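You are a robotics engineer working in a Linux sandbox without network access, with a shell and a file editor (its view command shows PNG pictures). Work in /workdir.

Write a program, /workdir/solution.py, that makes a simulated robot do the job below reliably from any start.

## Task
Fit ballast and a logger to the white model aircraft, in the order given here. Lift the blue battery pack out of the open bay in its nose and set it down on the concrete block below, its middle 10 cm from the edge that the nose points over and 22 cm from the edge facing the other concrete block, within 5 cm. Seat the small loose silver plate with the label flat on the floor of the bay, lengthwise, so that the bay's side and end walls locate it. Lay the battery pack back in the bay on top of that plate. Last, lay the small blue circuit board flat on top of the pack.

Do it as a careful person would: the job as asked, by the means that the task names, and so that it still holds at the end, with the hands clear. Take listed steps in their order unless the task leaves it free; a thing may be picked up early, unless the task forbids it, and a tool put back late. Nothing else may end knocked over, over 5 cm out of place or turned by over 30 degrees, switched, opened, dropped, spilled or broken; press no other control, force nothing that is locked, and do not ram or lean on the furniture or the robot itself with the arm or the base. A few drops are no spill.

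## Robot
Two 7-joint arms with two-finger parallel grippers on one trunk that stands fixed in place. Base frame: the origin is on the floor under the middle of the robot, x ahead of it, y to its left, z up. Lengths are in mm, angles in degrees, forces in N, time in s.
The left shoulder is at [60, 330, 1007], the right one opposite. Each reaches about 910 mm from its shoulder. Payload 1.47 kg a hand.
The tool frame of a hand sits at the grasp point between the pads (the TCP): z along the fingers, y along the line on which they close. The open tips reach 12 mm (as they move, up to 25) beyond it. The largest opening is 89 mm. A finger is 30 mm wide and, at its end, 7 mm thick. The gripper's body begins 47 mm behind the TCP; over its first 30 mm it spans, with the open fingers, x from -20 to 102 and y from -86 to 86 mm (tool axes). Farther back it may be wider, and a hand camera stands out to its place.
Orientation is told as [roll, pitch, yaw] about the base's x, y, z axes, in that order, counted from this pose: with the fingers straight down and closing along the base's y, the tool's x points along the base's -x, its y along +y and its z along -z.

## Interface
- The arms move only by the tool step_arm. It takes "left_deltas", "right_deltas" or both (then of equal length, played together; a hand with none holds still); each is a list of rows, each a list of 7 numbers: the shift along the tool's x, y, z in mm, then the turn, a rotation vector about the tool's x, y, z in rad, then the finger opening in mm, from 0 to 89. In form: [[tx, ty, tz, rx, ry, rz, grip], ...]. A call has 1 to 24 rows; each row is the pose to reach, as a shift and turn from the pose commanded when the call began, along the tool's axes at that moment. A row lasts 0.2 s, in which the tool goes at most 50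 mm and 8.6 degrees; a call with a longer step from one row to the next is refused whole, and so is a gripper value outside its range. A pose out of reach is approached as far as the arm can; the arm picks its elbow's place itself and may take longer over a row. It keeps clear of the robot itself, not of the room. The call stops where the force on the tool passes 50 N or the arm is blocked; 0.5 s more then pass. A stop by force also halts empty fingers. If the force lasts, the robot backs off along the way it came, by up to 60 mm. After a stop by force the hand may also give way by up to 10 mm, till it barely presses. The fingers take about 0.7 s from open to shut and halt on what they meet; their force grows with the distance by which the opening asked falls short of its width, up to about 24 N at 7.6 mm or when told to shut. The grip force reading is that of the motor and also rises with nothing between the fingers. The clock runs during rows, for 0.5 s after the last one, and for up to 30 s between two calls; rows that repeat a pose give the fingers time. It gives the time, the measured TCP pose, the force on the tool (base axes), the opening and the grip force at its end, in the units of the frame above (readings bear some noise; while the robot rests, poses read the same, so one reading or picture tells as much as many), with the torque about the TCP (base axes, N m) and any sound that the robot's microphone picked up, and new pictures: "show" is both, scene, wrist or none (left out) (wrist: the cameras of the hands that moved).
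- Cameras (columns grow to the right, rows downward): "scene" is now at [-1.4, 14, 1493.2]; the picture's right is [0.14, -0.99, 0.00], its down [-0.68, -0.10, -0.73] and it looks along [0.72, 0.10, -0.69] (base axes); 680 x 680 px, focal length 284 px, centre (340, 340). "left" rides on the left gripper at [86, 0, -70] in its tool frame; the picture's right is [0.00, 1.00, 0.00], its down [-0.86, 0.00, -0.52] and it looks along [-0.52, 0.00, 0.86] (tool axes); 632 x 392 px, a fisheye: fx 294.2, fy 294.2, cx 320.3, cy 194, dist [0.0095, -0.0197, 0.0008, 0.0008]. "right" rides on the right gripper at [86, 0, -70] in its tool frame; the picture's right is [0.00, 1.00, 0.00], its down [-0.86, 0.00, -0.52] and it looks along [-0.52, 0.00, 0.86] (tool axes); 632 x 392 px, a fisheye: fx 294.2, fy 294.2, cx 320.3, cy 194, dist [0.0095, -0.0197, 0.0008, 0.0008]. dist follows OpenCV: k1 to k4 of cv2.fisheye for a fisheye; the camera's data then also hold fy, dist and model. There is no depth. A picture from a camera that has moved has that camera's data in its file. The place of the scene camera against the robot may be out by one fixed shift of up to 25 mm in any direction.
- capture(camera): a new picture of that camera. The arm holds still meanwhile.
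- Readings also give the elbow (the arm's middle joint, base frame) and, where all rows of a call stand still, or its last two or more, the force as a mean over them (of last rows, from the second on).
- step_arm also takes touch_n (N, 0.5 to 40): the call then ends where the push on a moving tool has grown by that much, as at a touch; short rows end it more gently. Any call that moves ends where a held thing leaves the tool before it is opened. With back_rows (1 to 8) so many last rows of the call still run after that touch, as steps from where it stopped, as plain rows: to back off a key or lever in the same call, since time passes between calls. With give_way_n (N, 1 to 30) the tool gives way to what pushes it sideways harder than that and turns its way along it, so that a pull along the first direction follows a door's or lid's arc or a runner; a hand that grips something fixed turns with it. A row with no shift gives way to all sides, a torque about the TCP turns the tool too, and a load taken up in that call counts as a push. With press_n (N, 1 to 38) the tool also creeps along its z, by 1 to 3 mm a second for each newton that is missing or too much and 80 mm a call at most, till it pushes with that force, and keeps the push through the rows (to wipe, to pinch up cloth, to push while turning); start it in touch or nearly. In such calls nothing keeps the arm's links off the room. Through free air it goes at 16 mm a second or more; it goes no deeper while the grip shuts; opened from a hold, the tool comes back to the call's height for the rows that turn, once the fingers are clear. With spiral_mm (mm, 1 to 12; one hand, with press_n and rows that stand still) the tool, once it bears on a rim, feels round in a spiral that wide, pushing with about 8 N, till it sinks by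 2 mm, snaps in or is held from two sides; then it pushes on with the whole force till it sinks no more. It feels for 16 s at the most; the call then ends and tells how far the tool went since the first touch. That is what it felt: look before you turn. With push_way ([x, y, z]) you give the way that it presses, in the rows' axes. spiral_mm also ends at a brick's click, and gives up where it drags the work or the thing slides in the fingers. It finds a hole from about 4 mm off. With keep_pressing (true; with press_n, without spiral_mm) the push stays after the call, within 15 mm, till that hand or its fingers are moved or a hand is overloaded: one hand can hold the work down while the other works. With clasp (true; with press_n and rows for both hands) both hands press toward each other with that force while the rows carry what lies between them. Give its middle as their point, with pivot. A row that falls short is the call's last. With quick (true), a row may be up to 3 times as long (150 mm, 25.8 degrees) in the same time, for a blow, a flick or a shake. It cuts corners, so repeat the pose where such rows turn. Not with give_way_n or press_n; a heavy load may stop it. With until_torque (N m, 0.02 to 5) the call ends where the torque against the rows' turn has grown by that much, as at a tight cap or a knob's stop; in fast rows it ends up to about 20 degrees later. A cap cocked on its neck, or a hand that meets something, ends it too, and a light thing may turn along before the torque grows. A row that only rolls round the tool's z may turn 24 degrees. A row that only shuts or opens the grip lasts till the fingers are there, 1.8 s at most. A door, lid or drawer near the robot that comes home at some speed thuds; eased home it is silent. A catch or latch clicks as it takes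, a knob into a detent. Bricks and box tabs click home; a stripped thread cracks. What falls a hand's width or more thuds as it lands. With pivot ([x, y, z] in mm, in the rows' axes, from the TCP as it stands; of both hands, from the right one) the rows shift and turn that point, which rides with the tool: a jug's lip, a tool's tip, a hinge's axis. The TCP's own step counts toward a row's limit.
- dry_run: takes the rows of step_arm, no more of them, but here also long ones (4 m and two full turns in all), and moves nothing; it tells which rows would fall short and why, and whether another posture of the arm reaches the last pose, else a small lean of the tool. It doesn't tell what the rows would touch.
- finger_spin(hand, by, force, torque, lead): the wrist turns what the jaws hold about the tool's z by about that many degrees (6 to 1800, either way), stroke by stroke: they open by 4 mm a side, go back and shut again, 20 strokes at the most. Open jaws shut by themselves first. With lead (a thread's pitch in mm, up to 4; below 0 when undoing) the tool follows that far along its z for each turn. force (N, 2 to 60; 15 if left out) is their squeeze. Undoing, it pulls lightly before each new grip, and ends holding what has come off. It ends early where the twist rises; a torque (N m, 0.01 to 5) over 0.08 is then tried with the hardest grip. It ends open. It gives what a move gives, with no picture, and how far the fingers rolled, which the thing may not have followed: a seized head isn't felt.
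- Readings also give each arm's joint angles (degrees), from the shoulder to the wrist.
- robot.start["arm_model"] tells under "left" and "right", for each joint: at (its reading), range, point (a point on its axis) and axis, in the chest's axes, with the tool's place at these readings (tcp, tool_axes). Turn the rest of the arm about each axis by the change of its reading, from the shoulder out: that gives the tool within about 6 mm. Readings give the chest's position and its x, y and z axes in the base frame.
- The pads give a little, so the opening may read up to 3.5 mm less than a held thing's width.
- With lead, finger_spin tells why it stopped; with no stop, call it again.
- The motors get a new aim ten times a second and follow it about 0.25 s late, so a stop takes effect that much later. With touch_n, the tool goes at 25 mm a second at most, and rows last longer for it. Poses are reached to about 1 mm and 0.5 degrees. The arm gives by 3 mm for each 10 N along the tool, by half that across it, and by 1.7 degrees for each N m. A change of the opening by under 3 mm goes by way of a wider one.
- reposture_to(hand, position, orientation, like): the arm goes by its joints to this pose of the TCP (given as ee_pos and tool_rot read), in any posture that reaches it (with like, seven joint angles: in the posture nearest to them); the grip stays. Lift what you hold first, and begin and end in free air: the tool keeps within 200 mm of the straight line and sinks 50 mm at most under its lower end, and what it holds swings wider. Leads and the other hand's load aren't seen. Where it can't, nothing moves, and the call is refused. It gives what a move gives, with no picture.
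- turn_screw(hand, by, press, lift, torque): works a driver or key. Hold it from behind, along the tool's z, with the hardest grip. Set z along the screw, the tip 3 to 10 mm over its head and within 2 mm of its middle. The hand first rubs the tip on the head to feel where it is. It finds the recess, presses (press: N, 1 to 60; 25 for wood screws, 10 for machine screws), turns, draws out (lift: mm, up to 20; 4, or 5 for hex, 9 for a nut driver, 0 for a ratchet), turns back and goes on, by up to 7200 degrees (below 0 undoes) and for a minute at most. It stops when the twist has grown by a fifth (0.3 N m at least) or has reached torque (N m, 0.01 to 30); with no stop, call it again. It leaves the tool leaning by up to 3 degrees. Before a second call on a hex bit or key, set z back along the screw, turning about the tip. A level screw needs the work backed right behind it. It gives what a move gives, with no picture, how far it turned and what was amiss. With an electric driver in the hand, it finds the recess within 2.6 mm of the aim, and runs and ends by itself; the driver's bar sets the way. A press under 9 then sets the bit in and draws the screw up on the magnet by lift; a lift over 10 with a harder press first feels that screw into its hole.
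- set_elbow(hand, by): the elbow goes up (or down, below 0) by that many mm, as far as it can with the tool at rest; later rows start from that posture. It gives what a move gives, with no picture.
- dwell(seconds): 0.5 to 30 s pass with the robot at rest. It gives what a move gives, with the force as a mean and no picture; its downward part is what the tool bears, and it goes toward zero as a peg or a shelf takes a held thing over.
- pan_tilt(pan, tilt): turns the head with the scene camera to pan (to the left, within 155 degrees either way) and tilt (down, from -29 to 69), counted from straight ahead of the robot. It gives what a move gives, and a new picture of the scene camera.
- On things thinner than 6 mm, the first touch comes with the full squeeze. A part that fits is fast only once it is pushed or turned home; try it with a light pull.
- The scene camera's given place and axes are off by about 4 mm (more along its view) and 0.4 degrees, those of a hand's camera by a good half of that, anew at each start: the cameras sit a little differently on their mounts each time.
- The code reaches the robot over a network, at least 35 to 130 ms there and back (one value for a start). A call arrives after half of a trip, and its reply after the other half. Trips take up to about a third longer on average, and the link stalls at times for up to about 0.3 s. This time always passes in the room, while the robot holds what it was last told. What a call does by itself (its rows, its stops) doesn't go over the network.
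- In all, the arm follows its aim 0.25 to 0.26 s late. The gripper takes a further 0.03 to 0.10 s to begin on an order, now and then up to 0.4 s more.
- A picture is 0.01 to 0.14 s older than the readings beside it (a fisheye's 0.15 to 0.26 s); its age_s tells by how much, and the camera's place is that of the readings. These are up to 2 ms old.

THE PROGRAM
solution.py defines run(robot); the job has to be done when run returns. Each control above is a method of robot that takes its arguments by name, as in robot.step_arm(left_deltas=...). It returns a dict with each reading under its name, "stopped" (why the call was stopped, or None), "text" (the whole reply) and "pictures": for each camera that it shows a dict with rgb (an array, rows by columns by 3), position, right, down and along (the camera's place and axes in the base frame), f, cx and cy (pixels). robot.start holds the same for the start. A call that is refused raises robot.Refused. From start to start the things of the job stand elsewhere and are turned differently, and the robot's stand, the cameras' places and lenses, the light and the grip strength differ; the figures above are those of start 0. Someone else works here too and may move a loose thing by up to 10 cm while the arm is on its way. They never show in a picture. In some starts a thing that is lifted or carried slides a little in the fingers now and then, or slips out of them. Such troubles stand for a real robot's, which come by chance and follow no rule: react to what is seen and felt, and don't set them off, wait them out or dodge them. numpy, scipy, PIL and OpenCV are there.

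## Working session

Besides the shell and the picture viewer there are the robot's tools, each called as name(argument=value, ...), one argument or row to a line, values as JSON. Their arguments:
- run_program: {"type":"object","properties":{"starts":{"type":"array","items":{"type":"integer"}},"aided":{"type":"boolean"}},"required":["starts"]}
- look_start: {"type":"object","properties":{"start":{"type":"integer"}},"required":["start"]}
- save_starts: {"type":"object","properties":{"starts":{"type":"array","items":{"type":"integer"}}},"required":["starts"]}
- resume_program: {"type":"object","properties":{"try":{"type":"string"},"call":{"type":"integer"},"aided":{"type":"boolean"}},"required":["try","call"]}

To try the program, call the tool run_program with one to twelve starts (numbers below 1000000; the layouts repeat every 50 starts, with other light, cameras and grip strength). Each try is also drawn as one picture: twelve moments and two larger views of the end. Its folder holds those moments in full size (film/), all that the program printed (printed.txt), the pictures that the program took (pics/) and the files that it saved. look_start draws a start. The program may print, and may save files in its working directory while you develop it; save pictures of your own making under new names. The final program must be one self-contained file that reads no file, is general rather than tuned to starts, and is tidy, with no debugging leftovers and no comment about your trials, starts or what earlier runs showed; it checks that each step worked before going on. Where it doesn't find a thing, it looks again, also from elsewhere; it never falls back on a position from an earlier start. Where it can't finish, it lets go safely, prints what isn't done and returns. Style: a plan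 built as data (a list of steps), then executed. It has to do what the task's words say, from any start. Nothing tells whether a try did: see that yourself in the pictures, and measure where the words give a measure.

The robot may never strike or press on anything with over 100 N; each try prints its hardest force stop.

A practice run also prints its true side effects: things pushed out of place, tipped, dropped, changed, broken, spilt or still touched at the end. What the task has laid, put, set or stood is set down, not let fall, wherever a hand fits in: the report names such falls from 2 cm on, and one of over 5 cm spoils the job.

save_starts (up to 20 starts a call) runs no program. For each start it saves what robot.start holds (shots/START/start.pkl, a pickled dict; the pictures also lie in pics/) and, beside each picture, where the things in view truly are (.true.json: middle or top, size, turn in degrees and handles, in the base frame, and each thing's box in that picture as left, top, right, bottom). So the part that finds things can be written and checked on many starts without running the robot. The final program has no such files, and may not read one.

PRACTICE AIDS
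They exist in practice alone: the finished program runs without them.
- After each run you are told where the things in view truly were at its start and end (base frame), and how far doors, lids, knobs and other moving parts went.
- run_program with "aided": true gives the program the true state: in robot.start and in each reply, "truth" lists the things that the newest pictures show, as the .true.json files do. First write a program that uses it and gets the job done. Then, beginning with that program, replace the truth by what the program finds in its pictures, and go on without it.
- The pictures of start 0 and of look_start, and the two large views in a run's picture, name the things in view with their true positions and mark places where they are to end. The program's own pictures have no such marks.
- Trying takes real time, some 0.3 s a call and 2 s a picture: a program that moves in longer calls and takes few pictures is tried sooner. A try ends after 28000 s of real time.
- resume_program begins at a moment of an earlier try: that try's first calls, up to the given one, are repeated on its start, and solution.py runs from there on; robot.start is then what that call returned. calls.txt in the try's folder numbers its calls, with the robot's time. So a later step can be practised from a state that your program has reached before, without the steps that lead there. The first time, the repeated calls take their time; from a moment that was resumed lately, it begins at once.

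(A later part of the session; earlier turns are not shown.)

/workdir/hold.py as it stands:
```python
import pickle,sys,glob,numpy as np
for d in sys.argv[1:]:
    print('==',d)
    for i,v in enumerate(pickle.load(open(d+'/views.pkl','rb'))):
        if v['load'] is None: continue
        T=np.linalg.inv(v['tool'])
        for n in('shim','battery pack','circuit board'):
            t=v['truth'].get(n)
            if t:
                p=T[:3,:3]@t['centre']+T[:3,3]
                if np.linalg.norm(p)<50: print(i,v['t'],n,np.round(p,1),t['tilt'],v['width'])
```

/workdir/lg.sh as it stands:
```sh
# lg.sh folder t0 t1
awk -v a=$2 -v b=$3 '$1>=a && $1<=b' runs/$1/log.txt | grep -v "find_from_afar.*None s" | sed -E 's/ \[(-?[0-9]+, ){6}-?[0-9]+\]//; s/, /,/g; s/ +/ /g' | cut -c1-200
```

```bash
cd /workdir; python3 hold.py runs/008_*; grep -h " feel " runs/008_*/log.txt | cut -c1-120; for s in 1 6 16 22; do echo "=== $s"; grep -v "find_from_afar.*None s" runs/008_start$s/log.txt | grep -B3 -A0 "slipped out" | sed -E 's/ \[(-?[0-9]+, ){6}-?[0-9]+\]//; s/, /,/g; s/ +/ /g'| cut -c1-220; done
```

```text
== runs/008_start0
7 43.8 battery pack [-1.3  0.1 21.7] 0 29.9
12 72.2 shim [ 0.3  0.1 19.5] 0 60.1
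15 98.5 shim [ 0.3  0.4 10.2] 10 60.3
19 144.6 battery pack [-1.5 -0.2 18.2] 0 70.1
23 177.1 circuit board [-0.9 -0.2 16.5] 0 60.1
== runs/008_start1
11 66.1 battery pack [ 0.9  0.1 26.7] 1 30.1
17 107.1 shim [ 0.1  0.3 22.9] 0 30.0
20 133.0 shim [-0.1  0.4 18.5] 0 59.8
23 159.0 shim [-0.5  0.4 13.9] 10 60.0
27 203.5 battery pack [-0.3  0.5 17.8] 0 69.7
31 236.3 battery pack [-2.  -0.4 49.3] 0 39.9
31 236.3 circuit board [ 0.6  0.1 22.3] 1 39.9
== runs/008_start12
7 45.9 battery pack [ 0.1 -0.  24.8] 0 29.8
11 69.6 shim [ 0.5 -0.3 22.8] 0 29.8
14 93.2 shim [-0.7  0.2 24.8] 2 30.0
== runs/008_start16
7 43.4 battery pack [ 0.5 -0.2 24.1] 0 30.1
12 72.6 shim [ 0.9 -0.1 23.4] 0 30.2
17 112.3 shim [ 0.3 -0.1 19.2] 0 60.1
20 138.0 shim [ 0.3  0.4 10.5] 10 60.0
24 180.2 battery pack [-3.2 -0.1 17.4] 0 70.0
28 213.0 circuit board [ 1.1  0.1 17.3] 0 60.3
== runs/008_start22
9 61.6 battery pack [-0.   0.2 25.8] 0 30.0
13 90.3 shim [-7.1 -0.5 19.8] 2 60.0
16 117.2 shim [-0.2  0.4 10.5] 10 59.5
20 162.0 battery pack [-0.4  0.4 18.3] 0 70.0
24 195.3 battery pack [-2.2  2.8 49.2] 0 39.8
24 195.3 circuit board [ 0.5 -0.2 20.2] 0 39.8
== runs/008_start6
7 43.6 battery pack [-1.4 -0.5 22.1] 0 30.1
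11 72.2 shim [-0.8  0.1 23.1] 0 29.9
14 100.3 shim [ 0.1  0.4 10.3] 10 60.3
20 161.2 battery pack [-1.7 -0.1 20. ] 1 69.9
24 198.1 circuit board [-0.4 -0.2 19.8] 0 59.7
  34.2 feel pick_up [592.8, 73.7, 1027.2, 180.0, 0.0, -34.4] err -0.5 xy [0.5, 0.8]
  47.1 feel set_down [584.9, 28.7, 580.1, -179.9, 0.8, -49.0] err 3.1 xy [-0.1, -1.6]
  66.0 feel pick_up [473.5, 22.1, 568.0, 180.0, 0.0, -42.5] err -0.4 xy [-0.1, 0.6]
  75.6 feel set_down [584.7, 30.8, 595.0, 179.8, -0.1, -48.3] err -1.6 xy [-0.0, 0.5]
  88.5 feel pick_up [584.6, 31.2, 581.6, 180.0, 0.0, -47.7] err None xy [-0.3, -0.4]
 101.7 feel set_down [594.8, 74.7, 1021.0, 170.5, 0.2, 55.9] err 8.1 xy [2.2, -0.1]
 105.5 feel set_down [593.9, 73.5, 1021.0, 170.5, 0.2, 55.9] err 1.8 xy [-0.9, 0.1]
 118.5 feel feels_seated [590.8, 75.3, 1025.0, 180.0, -12.1, -34.2] err 0.4 xy [-0.7, 0.8]
 133.9 feel pick_up [579.2, 25.0, 575.0, 180.0, -20.0, 41.2] err None xy [1.7, -1.1]
 148.2 feel set_down [590.0, 69.2, 1026.6, 180.0, -20.7, 55.9] err 0.2 xy [0.7, -0.5]
 167.9 feel pick_up [512.7, -103.7, 567.6, 180.0, 0.0, -51.1] err 0.1 xy [-0.4, -0.7]
 180.4 feel set_down [592.5, 74.9, 1040.8, 180.0, 0.0, 55.5] err 0.8 xy [0.1, -0.3]
  34.4 feel pick_up [663.4, 144.6, 1027.2, 180.0, 0.0, -34.2] err -0.4 xy [0.2, 1.0]
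  46.4 feel pick_up [661.4, 145.0, 1027.2, 180.0, 0.0, -35.8] err 13.7 xy [0.9, 5.0]
  56.6 feel pick_up [660.3, 145.3, 1027.2, 180.0, 0.0, -35.8] err -0.5 xy [1.2, -0.4]
  69.6 feel set_down [653.7, 100.6, 585.5, 179.8, -0.2, -49.2] err 3.0 xy [-0.5, -0.1]
  85.2 feel pick_up [536.6, 31.5, 574.4, -180.0, 0.0, -97.4] err -0.8 xy [0.9, -0.1]
 100.4 feel pick_up [535.3, 31.9, 573.6, -180.0, 0.0, -97.1] err 0.3 xy [-1.2, -0.6]
 111.1 feel set_down [583.2, 15.2, 577.0, -179.9, 0.5, -34.1] err -1.7 xy [0.6, 0.2]
 125.5 feel pick_up [583.5, 15.1, 567.8, -180.0, 0.0, -124.0] err -0.4 xy [-0.1, 0.0]
 136.4 feel set_down [654.9, 102.4, 594.6, 179.7, -0.3, -49.1] err -1.4 xy [-0.4, -0.1]
 149.0 feel pick_up [653.9, 102.6, 581.4, 180.0, 0.0, -48.9] err None xy [0.4, 0.1]
 163.5 feel set_down [664.7, 144.3, 1021.3, 170.0, 0.0, 55.9] err 0.2 xy [0.9, -2.4]
 176.2 feel feels_seated [666.4, 142.2, 1025.1, 180.0, -12.0, -34.1] err 0.2 xy [-0.2, 1.4]
 191.2 feel pick_up [649.2, 96.6, 574.8, 180.0, -20.0, 40.7] err None xy [-0.7, -1.0]
 207.3 feel set_down [659.7, 138.7, 1026.6, -179.9, -19.8, 55.7] err 0.1 xy [-1.0, 0.2]
 226.7 feel pick_up [575.6, -43.8, 572.0, 180.0, 0.0, 2.3] err 0.3 xy [0.1, -2.0]
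 239.9 feel set_down [660.1, 145.1, 1049.3, -179.5, -1.3, -34.4] err -1.9 xy [0.6, -0.5]
  36.2 feel pick_up [695.1, 111.5, 1030.1, 180.0, -10.0, -34.3] err -1.1 xy [-0.2, -0.2]
  49.0 feel set_down [686.1, 70.8, 581.6, -180.0, -10.0, -34.2] err 3.7 xy [1.4, -1.4]
  64.0 feel pick_up [576.5, -15.1, 574.3, 180.0, 0.0, -28.5] err -0.7 xy [-0.3, 0.1]
  73.7 feel set_down [586.1, -3.8, 576.5, 179.8, -0.7, -19.3] err -1.0 xy [0.2, 0.0]
  85.9 feel pick_up [584.4, -3.1, 574.8, 180.0, -5.0, -19.3] err 0.1 xy [-0.6, 0.1]
  96.6 feel set_down [689.9, 65.2, 600.4, -179.2, -6.2, 55.5] err -0.9 xy [-0.4, -0.8]
  34.0 feel pick_up [557.8, 109.1, 1027.7, 180.0, 0.0, -34.4] err -0.6 xy [-0.6, -0.5]
  46.3 feel set_down [546.1, 66.4, 581.7, -180.0, 0.7, -49.2] err 4.2 xy [0.0, -0.3]
  64.8 feel pick_up [456.6, 21.0, 574.7, 180.0, 0.0, -42.0] err -0.9 xy [0.1, -0.0]
  76.1 feel set_down [546.1, 68.1, 599.0, -179.8, -0.6, -139.2] err -1.8 xy [-0.8, 0.4]
  90.4 feel pick_up [544.9, 68.3, 581.7, 180.0, 0.0, -49.4] err None xy [0.1, -0.5]
 106.2 feel pick_up [421.1, -10.3, 567.7, 180.0, 0.0, -31.7] err 0.1 xy [-3.8, 3.0]
 115.8 feel set_down [546.3, 67.8, 595.2, 179.8, 0.2, -49.0] err -1.8 xy [-0.1, -0.6]
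 128.6 feel pick_up [545.7, 67.7, 581.8, 180.0, 0.0, -48.6] err None xy [-0.0, -0.1]
 142.3 feel set_down [558.2, 109.3, 1021.8, 170.2, -0.6, 56.1] err 1.3 xy [-0.8, -0.7]
 154.3 feel feels_seated [557.0, 110.1, 1025.6, 180.0, -12.0, -34.2] err -0.4 xy [-0.1, -0.5]
 169.3 feel pick_up [542.6, 64.4, 574.4, 180.0, -15.0, 41.2] err None xy [2.4, 1.4]
 183.8 feel set_down [555.9, 107.1, 1027.3, -180.0, -15.5, 55.6] err 0.0 xy [0.5, -0.2]
 203.2 feel pick_up [478.4, -66.6, 567.8, 180.0, 0.0, -47.4] err 0.1 xy [-0.7, -1.3]
 216.3 feel set_down [555.7, 109.0, 1042.1, 180.0, 0.0, 55.7] err -0.4 xy [-1.6, -1.0]
  36.3 feel pick_up [627.9, 109.2, 1027.2, 180.0, 0.0, -34.3] err -0.1 xy [0.4, 1.3]
  50.3 feel pick_up [626.8, 110.0, 1027.2, 180.0, 0.0, -33.1] err -0.2 xy [-0.1, -0.7]
  64.7 feel set_down [621.5, 66.1, 583.5, 180.0, 1.1, -49.4] err 3.9 xy [-0.9, -1.9]
  82.2 feel pick_up [503.1, -46.1, 568.2, -180.0, 0.0, -132.6] err -0.4 xy [0.7, -0.1]
  93.8 feel set_down [626.0, 61.2, 595.6, 179.7, 1.9, -49.2] err -1.8 xy [-0.0, -0.0]
 107.0 feel pick_up [620.7, 67.4, 581.8, 180.0, 0.0, -48.8] err None xy [0.1, -0.4]
 121.9 feel set_down [629.7, 110.3, 1021.1, 170.4, 0.3, 55.6] err -0.1 xy [1.3, -2.6]
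 134.2 feel feels_seated [631.5, 107.8, 1025.1, 180.0, -11.9, -34.4] err 0.3 xy [-0.5, 0.3]
 149.8 feel pick_up [615.5, 61.6, 575.2, 180.0, -20.0, 40.6] err None xy [1.7, -2.6]
 165.9 feel set_down [624.4, 103.5, 1027.3, -180.0, -20.4, 55.5] err 0.0 xy [0.3, 0.1]
 185.8 feel pick_up [532.3, -7.2, 572.4, 180.0, 0.0, -54.5] err -0.1 xy [-0.1, 0.9]
 198.9 feel set_down [626.6, 109.8, 1045.3, -180.0, -0.7, -34.6] err -0.5 xy [1.4, 0.4]
  34.0 feel pick_up [558.2, 108.8, 1028.9, 180.0, 0.0, -34.3] err -1.9 xy [0.5, -0.7]
  47.1 feel set_down [547.3, 65.6, 580.1, 179.9, 0.6, -49.2] err 3.2 xy [-1.6, 0.0]
  62.9 feel pick_up [416.1, 26.1, 575.0, 180.0, 0.0, 8.6] err -1.1 xy [-0.6, 0.1]
  75.9 feel set_down [543.3, 66.7, 599.4, -179.9, -0.6, -139.8] err -2.1 xy [1.0, 0.4]
  90.6 feel pick_up [544.7, 67.7, 581.8, 180.0, 0.0, -49.5] err None xy [-0.1, -0.7]
 104.9 feel set_down [559.4, 109.0, 1022.7, 170.5, -0.0, 55.8] err 0.1 xy [-0.3, -0.2]
 117.5 feel feels_seated [561.8, 108.3, 1026.8, -180.0, -12.0, -34.2] err -1.5 xy [0.2, -0.0]
 132.9 feel pick_up [541.6, 64.5, 574.4, 180.0, -15.0, 40.8] err None xy [0.3, -1.4]
 150.5 feel pick_up [544.7, 66.1, 574.4, 180.0, -15.0, 41.9] err None xy [-0.3, 0.2]
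 164.5 feel set_down [555.3, 104.3, 1029.7, -179.9, -16.6, 55.7] err 2.4 xy [2.4, 0.2]
 168.0 feel set_down [554.4, 103.1, 1029.7, -179.9, -16.6, 55.7] err -0.6 xy [-0.3, 0.3]
 187.8 feel pick_up [475.1, -104.6, 567.8, 180.0, 0.0, -5.6] err -0.2 xy [0.1, -0.5]
 201.1 feel set_down [555.8, 107.3, 1042.7, 180.0, 0.0, 55.8] err 1.9 xy [-0.1, 0.7]
=== 1
 36.3 . 20 l [664.3,143.3,1027.2] [0.0,0.0,145.7] w 29.9 26.4 F [-0.4,-0.4,2.7] 
 37.7 . 21 l [663.4,144.6,1059.3] [-0.1,0.0,145.7] w 16.0 3.2 F [0.8,-0.1,-0.9] 
 38.7 . 22 l [635.4,113.2,1059.3] [0.0,0.1,145.1] w 0.2 21.5 F [-0.4,-1.8,0.3] stopped in row 3 (left hand): the held thing left the tool
 38.7 ## Setback: the load slipped out of the fingers
--
 86.0 . 53 l [536.4,31.3,573.7] [0.1,0.1,82.7] w 44.5 0.1 F [0.2,-0.3,-0.2] 
 87.3 . 54 l [536.7,31.3,574.9] [0.1,0.1,82.7] w 30.3 26.4 F [0.3,0.7,2.6] 
 88.7 . 55 l [536.2,31.1,616.1] [0.1,0.1,82.7] w 0.0 20.1 F [-0.4,-1.1,-0.5] 
 88.7 ## Setback: the load slipped out of the fingers
=== 6
 133.7 . 72 l [542.1,63.3,577.6] [0.2,15.1,-139.4] w 83.9 0.0 F [-0.2,-0.5,0.1] 
 135.4 . 73 l [542.1,63.5,577.7] [0.1,15.0,-139.3] w 70.2 27.4 F [-0.1,0.1,-0.4] 
 137.4 . 74 l [541.5,63.3,616.1] [0.2,15.1,-139.3] w 0.0 21.8 F [0.9,-0.2,-0.1] stopped in row 4 (left hand): the held thing left the tool
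 137.4 ## Setback: the load slipped out of the fingers
=== 16
 92.5 . 54 l [545.9,67.9,585.1] [0.1,0.2,130.8] w 60.0 28.0 F [-0.3,0.1,0.2] 
 93.7 . 55 l [545.5,68.0,615.6] [0.1,0.2,130.8] w 60.0 28.1 F [0.0,0.2,-0.4] 
 96.2 . 56 l [420.9,-14.4,763.9] [-1.0,4.0,155.4] w 0.0 22.9 F [-0.1,-0.6,2.7] stopped in row 10 (left hand): the held thing left the tool
 96.2 ## Setback: the load slipped out of the fingers
=== 22
 37.1 . 19 l [628.1,109.4,1027.0] [0.1,0.2,145.9] w 35.6 1.0 F [1.1,0.4,1.1] 
 38.3 . 20 l [627.9,107.6,1027.1] [0.0,0.0,145.3] w 30.2 28.0 F [-0.3,-0.4,3.2] 
 39.8 . 21 l [627.7,109.2,1058.7] [0.0,0.1,145.4] w 0.0 23.0 F [0.0,0.3,-0.5] 
 39.8 ## Setback: the load slipped out of the fingers
```

```bash
cd /workdir; sh lg.sh 008_start0 55 135
```

```text
 56.6 . 32 l [491.3,-44.2,617.0] [-0.1,-0.2,136.2] w 73.9 0.0 F [-0.9,-0.1,-0.5] 
 57.6 . 33 l [491.2,-44.2,617.1] [-0.1,-0.2,136.3] w 73.9 0.1 F [0.5,0.4,0.2] PIC 
 57.6 find hover15 v 10 plate None s 0.25 m None true [474.0,22.0,552.0] 47.0 0
 57.6 find hover230 v 10 plate [474.7,20.9,552.6,0.1,-0.1,47.9] s 0.69 m 0.72 true [474.0,22.0,552.0] 47.0 0 ERR [ 0.7 -1.1 0.6]
 57.6 Grip(turn=90,lean=0,shift=0,width=60,gap=7) ['ACROSS_PACK']
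 60.4 . 34 l [475.4,21.3,615.9] [-0.1,-0.1,137.6] w 73.9 0.1 F [-0.8,0.3,0.7] 
 61.4 . 35 l [475.7,21.3,615.9] [-0.2,-0.1,137.6] w 73.9 0.0 F [0.0,-0.7,-0.1] PIC 
 61.4 find hover15 v 11 plate [473.5,22.1,550.3,0.1,-0.0,47.5] s 0.93 m 0.98 true [474.0,22.0,552.0] 47.0 0 ERR [-0.5 0.1 -1.7]
 63.1 . 36 l [473.7,22.4,581.0] [-0.1,-0.2,137.2] w 73.9 0.0 F [0.2,-1.0,-0.6] 
 66.0 . 37 l [473.4,22.7,567.6] [-0.1,-0.1,137.2] w 73.9 0.1 F [0.0,0.3,0.3] T stopped in row 11 (left hand): touch
 66.0 feel pick_up [473.5,22.1,568.0,180.0,0.0,-42.5] err -0.4 xy [-0.1,0.6]
 66.7 . 38 l [473.1,21.9,570.7] [-0.1,-0.1,137.7] w 73.9 0.0 F [-0.4,0.2,0.1] 
 68.4 . 39 l [473.2,21.9,571.2] [0.0,0.0,137.6] w 60.1 24.2 F [-0.1,0.0,2.1] 
 69.8 . 40 l [473.4,21.6,614.6] [0.1,0.0,137.6] w 60.1 24.2 F [0.5,-0.2,0.6] 
 71.2 . 41 l [583.6,31.9,614.8] [0.2,0.1,131.4] w 60.1 23.4 F [-1.1,0.0,-1.2] 
 72.2 . 42 l [583.9,31.4,614.5] [0.2,0.1,131.4] w 60.1 23.7 F [-0.1,0.3,-0.1] PIC 
 72.2 find check_hold v 12 plate [583.8,31.3,593.8,0.0,-0.0,41.0] s 0.9 m 0.94 true [584.0,31.0,595.0] 41.0 0 ERR [-0.2 0.3 -1.2]
 73.2 . 43 l [583.7,31.9,604.0] [0.1,0.1,131.9] w 60.1 23.9 F [0.2,-0.4,0.0] 
 75.6 . 44 l [584.7,31.3,593.4] [0.1,0.1,131.9] w 60.1 23.5 F [0.1,1.0,0.3] T stopped in row 9 (left hand): touch
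 75.6 feel set_down [584.7,30.8,595.0,179.8,-0.1,-48.3] err -1.6 xy [-0.0,0.5]
 77.0 . 45 l [584.6,30.7,593.2] [0.1,0.1,131.9] w 64.2 0.0 F [-0.5,0.0,-0.2] 
 78.1 . 46 l [584.1,30.8,615.5] [0.1,0.1,131.9] w 64.2 0.1 F [-0.3,-0.1,-0.5] 
 80.0 . 47 l [451.8,-107.7,659.0] [0.1,9.9,145.8] w 89.0 0.2 F [0.6,0.3,0.3] 
 81.0 . 48 l [452.0,-107.6,659.0] [0.1,9.9,145.7] w 89.0 0.1 F [-0.3,0.6,-0.8] PIC 
 81.0 find locate15 v 13 plate [585.1,30.4,573.3,-0.0,-0.0,41.9] s 0.97 m 0.89 true [585.0,31.0,574.0] 42.0 0 ERR [ 0.1 -0.6 -0.7]
 81.0 Grip(turn=90,lean=0,shift=0,width=60,gap=7) ['BAY_FLOOR']
 83.0 . 49 l [587.4,29.9,614.9] [0.2,0.1,131.6] w 74.0 0.1 F [0.0,0.2,0.1] 
 84.0 . 50 l [587.0,29.6,614.9] [0.2,0.1,131.6] w 74.0 0.0 F [-0.8,-0.9,0.2] PIC 
 84.0 find hover15 v 14 plate [584.6,31.2,572.4,0.1,-0.1,42.3] s 0.93 m 0.97 true [585.0,31.0,574.0] 42.0 0 ERR [-0.4 0.2 -1.6]
 85.4 . 51 l [585.3,30.7,600.2] [0.2,0.2,132.1] w 74.0 0.1 F [0.0,0.3,0.4] 
 88.5 . 52 l [584.3,30.8,580.8] [0.2,0.2,132.1] w 74.0 0.2 F [0.9,-0.1,-0.9] T 
 88.5 feel pick_up [584.6,31.2,581.6,180.0,0.0,-47.7] err None xy [-0.3,-0.4]
 89.3 . 53 l [584.3,31.0,583.7] [0.1,0.2,132.1] w 74.0 0.1 F [0.0,-0.6,-0.1] 
 91.0 . 54 l [584.4,31.1,583.8] [0.1,0.2,132.1] w 60.3 23.6 F [0.3,-0.1,0.3] 
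 92.2 . 55 l [583.5,31.2,614.3] [0.3,-0.4,132.2] w 60.3 23.4 F [0.2,0.8,-1.4] 
 97.6 . 56 l [598.3,74.3,1058.9] [9.7,-0.2,-124.3] w 60.3 23.6 F [0.1,-0.2,-0.8] 
 98.5 . 57 l [598.1,74.0,1059.0] [9.7,-0.2,-124.3] w 60.3 23.8 F [0.5,-0.5,-0.6] PIC 
 98.5 find check_hold v 15 plate [599.1,71.9,1047.3,0.0,10.2,145.6] s 0.86 m 0.92 true [600.0,73.0,1049.0] 146.0 10 ERR [-0.9 -1.1 -1.7]
 100.0 . 58 l [596.8,74.3,1034.1] [9.7,-0.2,-124.3] w 60.3 23.9 F [0.8,0.2,-1.5] 
 101.7 . 59 l [597.0,74.6,1029.1] [9.3,-0.5,-124.3] w 60.3 23.7 F [-0.3,0.7,0.3] T stopped in row 6 (left hand): touch
 101.7 feel set_down [594.8,74.7,1021.0,170.5,0.2,55.9] err 8.1 xy [2.2,-0.1]
 102.7 . 60 l [593.3,74.5,1034.3] [9.7,-0.2,-124.3] w 60.3 24.6 F [0.3,-0.3,-1.3] 
 105.5 . 61 l [593.0,73.6,1022.8] [9.6,-0.1,-124.3] w 60.3 23.8 F [0.4,0.4,0.6] T stopped in row 11 (left hand): touch
 105.5 feel set_down [593.9,73.5,1021.0,170.5,0.2,55.9] err 1.8 xy [-0.9,0.1]
 107.1 . 62 l [593.0,73.6,1022.8] [9.6,-0.1,-124.3] w 63.8 0.0 F [0.3,0.7,0.6] 
 108.4 . 63 l [593.2,73.7,1060.4] [9.6,-0.1,-124.2] w 63.8 0.0 F [0.4,0.4,-0.3] 
 111.6 . 64 l [572.0,90.0,1069.1] [-0.2,15.0,146.1] w 88.6 0.1 F [1.3,-0.1,0.0] 
 112.6 . 65 l [571.8,89.6,1069.1] [-0.2,15.0,146.1] w 88.6 0.1 F [0.6,-0.6,-1.0] PIC 
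 112.6 find locate15 v 16 plate [595.0,72.5,994.1,0.0,0.1,146.7] s 0.95 m 0.94 true [595.0,72.0,996.0] 147.0 0 ERR [ 0. 0.5 -1.9]
 114.2 . 66 l [591.1,76.0,1058.9] [-0.1,12.0,146.2] w 0.0 18.7 F [0.1,0.1,0.4] 
 115.4 . 67 l [589.5,76.1,1037.5] [-0.1,11.9,146.2] w 0.0 18.5 F [-0.7,0.5,0.8] 
 118.5 . 68 l [590.1,76.1,1025.4] [-0.1,11.9,146.2] w 0.0 18.0 F [-0.1,-0.1,1.4] T stopped in row 13 (left hand): touch
 118.5 feel feels_seated [590.8,75.3,1025.0,180.0,-12.1,-34.2] err 0.4 xy [-0.7,0.8]
 118.5 ## Done: seat the plate on the floor of the bay
 119.7 . 69 l [589.5,75.5,1059.1] [-0.1,12.0,146.2] w 0.0 18.4 F [0.0,0.5,-0.1] 
 123.7 . 70 l [455.2,-49.1,740.2] [-0.2,25.1,145.4] w 88.9 0.1 F [-0.2,-1.5,0.8] 
 124.6 . 71 l [455.1,-49.3,740.3] [-0.2,25.1,145.4] w 88.9 0.1 F [-0.1,0.4,-0.2] PIC 
 124.6 find locate15 v 17 battery pack [585.4,29.7,556.3,0.1,-0.0,131.3] s 0.84 m 1.0 true [584.0,28.0,561.0] -139.0 0 ERR [ 1.4 1.7 -4.7]
 124.6 Grip(turn=90,lean=20,shift=0,width=70,gap=7) ['ON_PLATE']
 127.8 . 72 l [582.5,24.7,614.5] [0.0,20.1,-139.0] w 84.0 0.1 F [-0.4,0.3,0.2] 
 128.7 . 73 l [582.1,24.9,614.4] [0.1,20.1,-139.1] w 84.0 0.0 F [0.0,0.7,0.5] PIC 
 128.7 find hover15 v 18 battery pack [584.0,29.1,560.6,-0.0,-0.0,131.2] s 0.87 m 1.0 true [584.0,28.0,561.0] -139.0 0 ERR [ 0. 1.1 -0.4]
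 130.1 . 74 l [580.7,23.3,597.5] [0.0,20.1,-139.1] w 84.0 0.0 F [0.4,0.1,0.7] 
 133.9 . 75 l [580.9,23.9,574.2] [0.0,20.1,-139.1] w 84.0 0.0 F [0.3,0.2,-0.1] T 
 133.9 feel pick_up [579.2,25.0,575.0,180.0,-20.0,41.2] err None xy [1.7,-1.1]
 134.7 . 76 l [580.9,23.3,578.1] [0.1,20.1,-139.1] w 84.0 0.1 F [0.1,-0.4,-0.2] 
```

```bash
cd /workdir; ls; wc -l src/*; cat build.sh; cat src/a_geometry.py src/b_models.py
```

```text
base.py
build.sh
cam.py
clean.py
col.py
e1.py
e2.py
e3.py
ev.py
ev1.py
hold.py
kin.py
lg.sh
mk.sh
mont.py
pics
r1.py
runs
shots
solution.py
src
src_v1
start0
t1.py
t2.py
t3.py
t4.py
t5.py
t6.py
t7.py
tt.py
v
vw.py
   96 src/a_geometry.py
  105 src/b_models.py
  171 src/c_vision.py
  142 src/d_arm.py
  484 src/e_job.py
   60 src/z_debug.py
 1058 total
cat src/[a-e]_*.py > clean.py
if [ "$1" = clean ]; then cp clean.py solution.py; else cat clean.py src/z_debug.py $1 > solution.py; fi
python3 -c "import solution"
"""Fit ballast and a logger to the model aircraft.

The left arm does the work. Its elbow is swung inward, so that the forearm passes under the
nose, and it travels between bay and block through a free shaft beside the fuselage. Every
thing is located by the hand camera right before it is gripped, again in the fingers before
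it is set down, and once more after it has been let go.

Lengths are in mm and angles in degrees. Poses are 4 x 4 matrices in the base frame.
A thing's frame lies in the middle of its underside, with x along its length.
"""
from dataclasses import dataclass
from itertools import product

import cv2
import numpy as np
from numpy.linalg import inv, norm
from scipy.ndimage import map_coordinates
from scipy.optimize import least_squares
from scipy.spatial.transform import Rotation


class Setback(Exception):
    """An attempt went wrong; the step may be tried again."""


class GiveUp(Exception):
    """The job cannot go on."""


# ---------------------------------------------------------------- geometry

def pose(x=0, y=0, z=0, roll=0, pitch=0, yaw=0):
    matrix = np.eye(4)
    if roll or pitch or yaw:
        matrix[:3, :3] = Rotation.from_euler("xyz", [roll, pitch, yaw], degrees=True).as_matrix()
    matrix[:3, 3] = x, y, z
    return matrix


FINGERS_DOWN = pose(pitch=180)


def apply(frame, points):
    return np.asarray(points, float) @ frame[:3, :3].T + frame[:3, 3]


def unit(vectors):
    return vectors / norm(vectors, axis=-1, keepdims=True)


def raised(frame, by):
    return pose(z=by) @ frame


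def heading(frame):
    return np.degrees(np.arctan2(frame[1, 0], frame[0, 0]))


def tilt(frame):
    return np.degrees(np.arccos(np.clip(frame[2, 2], -1, 1)))


def wrap(angle, period=360):
    return (angle + period / 2) % period - period / 2


def difference(start, end):
    """Shift and rotation vector from one pose to another, in the axes of the first."""
    step = inv(start) @ end
    return step[:3, 3], Rotation.from_matrix(step[:3, :3]).as_rotvec()


def advance(start, shift, turn):
    step = pose(*shift)
    step[:3, :3] = Rotation.from_rotvec(turn).as_matrix()
    return start @ step


def waypoints(stops, step, turn_step):
    """Poses along straight moves from the first stop through the others, at least one for each."""
    path = []
    for start, end in zip(stops, stops[1:]):
        shift, turn = difference(start, end)
        count = int(max(norm(shift) / step, np.degrees(norm(turn)) / turn_step)) + 1
        path += [advance(start, shift * part, turn * part) for part in np.arange(1, count + 1) / count]
    return path


def corners(*spans):
    return np.array(list(product(*spans)), float)


def box_distance(points, half):
    """Distance of points from a box round the origin; zero inside it."""
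    return norm(np.maximum(np.abs(points) - half, 0), axis=-1)


# ---------------------------------------------------------------- what things look like

def edge(start, end, outward, channel, sign, spacing=2.5):
    """Samples of a straight edge. Going outward, the channel rises (1), falls (-1) or either (0)."""
    start, end = np.array(start, float), np.array(end, float)
    count = max(2, int(norm(end - start) / spacing))
    return [(point, unit(end - start), outward, channel, sign)
            for point in np.linspace(start, end, count)]


def outline(x0, x1, y0, y1, z, channel, sign):
    return (edge((x0, y0 + 2, z), (x0, y1 - 2, z), (-1, 0, 0), channel, sign, 1.5)
            + edge((x1, y0 + 2, z), (x1, y1 - 2, z), (1, 0, 0), channel, sign, 1.5)
            + edge((x0 + 2, y0, z), (x1 - 2, y0, z), (0, -1, 0), channel, sign)
            + edge((x0 + 2, y1, z), (x1 - 2, y1, z), (0, 1, 0), channel, sign))


def pattern(half_x, half_y, *patches):
    """A template at 1 px per mm, painted from (x0, x1, y0, y1, value) patches."""
    y, x = np.mgrid[-half_y:half_y + 1, -half_x:half_x + 1]
    image = np.zeros(x.shape, np.float32)
    for x0, x1, y0, y1, value in patches:
        image[(x >= x0) & (x <= x1) & (y >= y0) & (y <= y1)] = value
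    image = cv2.GaussianBlur(image, (0, 0), 1)
    return (image - image.mean()) / image.std()


@dataclass(frozen=True, eq=False)
class Thing:
    name: str
    size: tuple             # length, width, height
    face: float             # height of the face that the camera looks for
    channel: str            # the channel in which that face shows its pattern
    pattern: np.ndarray
    edges: list
    tips: float             # how far above its underside the finger tips take it, if they can


PACK = Thing(
    "battery pack", (70, 30, 22), 22.3, "blue",
    pattern(35, 14, (-35, 35, -15, 15, 1), (-24, 29, -10, 10, 0), (-35, -27, -7, 7, -1.2)),
    outline(-24.8, 29.6, -10.75, 10.75, 22.3, "tint", 1),
    tips=6.5)
PLATE = Thing(
    "plate", (60, 30, 4), 4, "grey",
    pattern(11, 4, (-10, -7, -2, 2, -0.8), (-3, 9, -2, 1, -1)),
    outline(-30, 30, -15, 15, 4, "grey", 0) + outline(-12, 12, -4.9, 4.9, 4, "grey", 0),
    tips=-8)
BOARD = Thing(
    "circuit board", (60, 40, 9), 1.6, "blue",
    pattern(35, 25, (-30, 30, -20, 20, 1), (-8, 8, -8, 8, 0), (-30, -20, -5, 5, 0),
            (-12, 28, -20, -14, 0), (13, 26, 1, 15, 0.6)),
    edge((-27, 20, 1.6), (27, 20, 1.6), (0, 1, 0), "tint", -1)
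    + edge((-28, -20, 1.6), (-19, -20, 1.6), (0, -1, 0), "tint", -1, 1)
    + edge((30, -9, 1.6), (30, 18, 1.6), (1, 0, 0), "tint", -1)
    + edge((-30, 9, 1.6), (-30, 18, 1.6), (-1, 0, 0), "tint", -1, 1.5)
    + edge((-30, -18, 1.6), (-30, -9, 1.6), (-1, 0, 0), "tint", -1, 1.5),
    tips=-3)

BAY_SIZE = (77, 35, 8.7)

# What the arm has to keep off: the frame and half size of boxes, in the frame of the bay's floor
# (x toward the nose).
OBSTACLES = {
    "propeller": (pose(147, 0, -17), (10, 98, 28)),
    "fuselage": (pose(-220, 0, -15), (380, 33, 36)),
    "wing": (pose(-258, 0, 0), (123, 900, 22)),
    "shaker": (pose(-243, -61, -280, yaw=47), (130, 133, 164)),
    "blower": (pose(-343, 270, -404, yaw=13), (70, 70, 45)),
}
SHAFT = (45, 180)           # where the hand passes between propeller, fuselage and wing

WIDE_OPEN = 89
FINGER_WIDTH = 32
FINGER_THICKNESS = 7.5


def tip_length(opening):
    """How far the tips reach beyond the TCP; the fingers swing on links 55 mm long."""
    return np.sqrt(55 ** 2 - (opening / 2 - 9) ** 2) - 30


def finger_edges(opening):
    """The outline of the wide open fingers as the hand camera sees it, in the tool frame."""
    edges = []
    for side in (1, -1):
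        pad = side * opening / 2
        back = pad + side * 7.1
        edges += edge((16, pad + side * 2.8, 10.5), (16, pad + side * 5.6, 10.5), (0, 0, 1), "dark", -1, 0.5)
        edges += edge((10, pad, 11), (-10, pad, 11), (0, 0, 1), "dark", -1, 2)
        edges += edge((-13.6, pad, 6), (-13.6, pad, -20), (-1, 0, 0), "dark", -1, 2)
        edges += edge((16, back, 9), (16, back, 1), (0, side, 0), "dark", -1, 1.3)
    return edges


def hand_boxes(opening):
    """Corners of boxes round the parts of the hand that its camera sees, in the tool frame."""
    tip, pad = tip_length(opening), opening / 2
    boxes = [corners((-20, 40), (-60, 60), (-60, -45))]
    for side in (1, -1):
        boxes.append(corners((-16, 17), (side * pad, side * (pad + 11)), (tip - 45, tip)))
        boxes.append(corners((-16, 20), (side * (pad + 3), side * (pad + 45)), (-60, tip - 32)))
    return boxes
```

```bash
cd /workdir; cat src/c_vision.py
```

```text
# ---------------------------------------------------------------- seeing

CLEAR_EDGE = {"tint": 0.02, "grey": 0.02, "dark": 0.05}     # change per px of a distinct edge
LYING = (5, 5, 4, 0.2, 0.2, 8)      # how far a fit may stray in x, y, z, roll, pitch and yaw
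ANYHOW = (6, 6, 15, 6, 6, 8)


class View:
    """A picture of a hand camera. Its channels hold brightness, blueness and what is in plain sight."""

    def __init__(self, picture, camera, hidden=()):
        self.picture, self.camera = picture, camera
        rgb = cv2.GaussianBlur(picture["rgb"].astype(np.float32), (0, 0), 0.7)
        grey = rgb.mean(axis=2)
        lit = (grey > 40) & (grey < 235)
        red, blue = rgb[..., 0], rgb[..., 2]
        red = red * np.median(blue[lit] / (red[lit] + 1))
        rows, columns = np.indices(grey.shape)
        sight = np.hypot(columns - picture["cx"], rows - picture["cy"]) < 0.48 * grey.shape[1]
        sight = sight.astype(np.float32)
        for box in hidden:
            cv2.fillConvexPoly(sight, cv2.convexHull(self.project(box).astype(np.int32)), 0)
        self.channels = {"grey": grey / 255, "dark": -np.minimum(grey, 170) / 255,
                         "blue": (blue - red) / (blue + red + 20), "tint": (blue - red) / 255,
                         "sight": sight}

    def project(self, points):
        x, y, z = np.moveaxis(apply(inv(self.camera), points), -1, 0)
        lens = self.picture
        radius = np.hypot(x, y) + 1e-9
        angle = np.arctan2(radius, z)
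        scale = angle * np.polyval([*lens["dist"][::-1], 1], np.minimum(angle, 1.5) ** 2) / radius
        return np.stack([lens["cx"] + lens["f"] * scale * x, lens["cy"] + lens["fy"] * scale * y], -1)

    def flat(self, frame, half, step=1):
        """The channels on the x-y plane of a frame: columns run along x and rows along y."""
        y, x = np.mgrid[-half:half + 1, -half:half + 1] * step
        pixels = self.project(apply(frame, np.stack([x, y, 0 * x], -1))).astype(np.float32)
        return {name: cv2.remap(self.channels[name], pixels, None, cv2.INTER_LINEAR)
                for name in ("grey", "blue", "sight")}


def fit_edges(view, edges, guess, freedom, reaches=(3, 1.5, 1)):
    """Move a model onto the edges in the picture. Returns its pose and the share of edges met."""
    points, tangents, outwards, channels, signs = (np.array(part) for part in zip(*edges))
    eye, focal = view.camera[:3, 3], view.picture["f"]
    change = np.zeros(6)
    for reach in reaches:
        frame = guess @ pose(*change)
        probes = apply(frame, points[:, None] + outwards[:, None] * np.linspace(-reach, reach, 41)[:, None])
        pixels = view.project(probes)
        pitch = norm(pixels[:, 1] - pixels[:, 0], axis=1, keepdims=True)
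        slopes = np.zeros(pixels.shape[:2])
        for name in set(channels):
            mine = channels == name
            values = map_coordinates(view.channels[name], pixels[mine].T[::-1], mode="nearest").T
            slopes[mine] = np.gradient(values, axis=1) / pitch[mine] / CLEAR_EDGE[name]
        slopes = np.where(signs[:, None] == 0, np.abs(slopes), slopes * signs[:, None])
        peaks = slopes.argmax(axis=1)
        weights = np.clip(slopes.max(axis=1), 0, 1) * (peaks > 0) * (peaks < 40)
        weights *= map_coordinates(view.channels["sight"], pixels[:, 20].T[::-1], order=0)
        rays = probes[np.arange(len(peaks)), peaks] - eye
        normals = unit(np.cross(rays, tangents @ frame[:3, :3].T))
        normals *= focal / norm(rays, axis=1, keepdims=True)

        def misses(values):
            return ((apply(guess @ pose(*values), points) - eye) * normals).sum(axis=1)

        def residuals(values):
            miss = misses(values) / 0.5
            return np.r_[weights * np.sign(miss) * np.sqrt(np.log1p(miss ** 2)), values / freedom]

        change = least_squares(residuals, change, x_scale=freedom, max_nfev=25).x
    met = (np.abs(misses(change)) < 1) & (weights > 0.4)
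    return guess @ pose(*change), met.mean()


def best_match(maps, score_of, frame, radius, turns, step=1):
    """Turn flat maps about their middle and return the pose and value of the best score."""
    size = len(maps["grey"])
    half = size // 2
    outside = np.hypot(*(np.indices((size, size)) - half)) * step > radius
    best, best_score = frame, -np.inf
    for turn in turns:
        warp = cv2.getRotationMatrix2D((half, half), float(turn), 1)
        scores = score_of({name: cv2.warpAffine(image, warp, (size, size)) for name, image in maps.items()})
        scores[outside] = -1
        _, score, _, (column, row) = cv2.minMaxLoc(scores)
        if score > best_score:
            best = frame @ pose(yaw=turn) @ pose((column - half) * step, (row - half) * step)
            best_score = score
    return best, best_score


def correlation(image, template, noise):
    size = template.shape[::-1]
    variance = cv2.blur(image * image, size) - cv2.blur(image, size) ** 2
    return cv2.filter2D(image, -1, template / template.size) / np.sqrt(np.abs(variance) + noise ** 2)


def rectangle_score(maps, length, width):
    """How much of a rectangle's outline shows as an edge, whether in brightness or in hue."""
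    total = 0
    for axis, across, along in ((1, length, width), (0, width, length)):
        short, long = ((1, 7), (1, along - 3)) if axis else ((7, 1), (along - 3, 1))
        grey, blue = (cv2.blur(np.gradient(maps[name], axis=axis), short) for name in ("grey", "blue"))
        sides = cv2.blur(np.minimum(np.hypot(grey / 0.025, blue / 0.02), 1), long)
        total = total + np.roll(sides, across // 2, axis) + np.roll(sides, -across // 2, axis)
    return total / 4


def likeness(thing, maps):
    """For each place in the maps, how much it looks like the thing: about 1 at best."""
    length, width, _ = thing.size
    in_sight = cv2.blur(maps["sight"], (length + 1, width + 1))
    if thing.channel == "blue":
        return correlation(maps["blue"], thing.pattern, 0.05) * in_sight
    # Bare metal mirrors the room, so only its label, its outline and its lack of colour count.
    coloured = cv2.blur((np.abs(maps["blue"]) > 0.2).astype(np.float32), (length - 3, width - 3))
    label = correlation(maps["grey"], thing.pattern, 0.015)
    return (0.5 * label + 0.5 * rectangle_score(maps, length, width) - 2 * coloured) * in_sight


def find(view, thing, guess, radius, turns=range(0, 360, 6), freedom=LYING):
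    """The pose of a thing within a radius of the guess, or None if it isn't seen there."""
    face = pose(z=thing.face)
    maps = view.flat(guess @ face, int(radius) + 48)
    match, score = best_match(maps, lambda turned: likeness(thing, turned), guess @ face, radius, turns)
    if score < 0.55:
        return None
    found, met = fit_edges(view, thing.edges, match @ inv(face), freedom)
    return found if score + met > 1.3 else None


def find_from_afar(view, thing):
    """A blue thing at an unknown height: each blue blob is tried at the distance its size tells."""
    blue = cv2.morphologyEx((view.channels["blue"] > 0.13).astype(np.uint8), cv2.MORPH_CLOSE, np.ones((5, 5)))
    lens = view.picture
    for contour in cv2.findContours(blue, cv2.RETR_EXTERNAL, cv2.CHAIN_APPROX_SIMPLE)[0]:
        (column, row), sides, _ = cv2.minAreaRect(contour)
        if max(sides) < 20:
            continue
        x, y = (column - lens["cx"]) / lens["f"], (row - lens["cy"]) / lens["fy"]
        angle = np.hypot(x, y)
        ray = np.array([x * np.sinc(angle / np.pi), y * np.sinc(angle / np.pi), np.cos(angle)])
        for scale in (1, 0.9, 1.1):
            face = pose(*apply(view.camera, ray * scale * thing.size[0] * lens["f"] / max(sides)))
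            found = find(view, thing, raised(face, -thing.face), 20, freedom=(30, 30, 60, 0.2, 0.2, 8))
            if found is not None:
                return found
    return None


def find_block(view, level):
    """The frame of the block's near corner, or None; level lies on its top and heads like the nose.

    The frame's x axis points out over the edge under the nose and its y axis toward the other
    block, so the top lies where both are negative.
    """
    def corner_score(maps):
        shade = np.log(maps["grey"] + 0.05) - 4 * maps["blue"]
        in_sight = cv2.erode(maps["sight"], np.ones((5, 5))) * (np.abs(maps["blue"]) < 0.15)
        fall_y, fall_x = (np.clip(-slope / 0.05, -1, 1) * in_sight for slope in np.gradient(shade))
        nose_edge = cv2.blur(fall_x, (1, 100), anchor=(0, 99))
        side_edge = cv2.blur(fall_y, (100, 1), anchor=(99, 0))
        return np.minimum(nose_edge, side_edge) / 2 + (nose_edge + side_edge) / 4

    corner, score = best_match(view.flat(level, 175, 3), corner_score, level, 220, range(-40, 41, 2), 3)
    return corner if score > 0.6 else None
```

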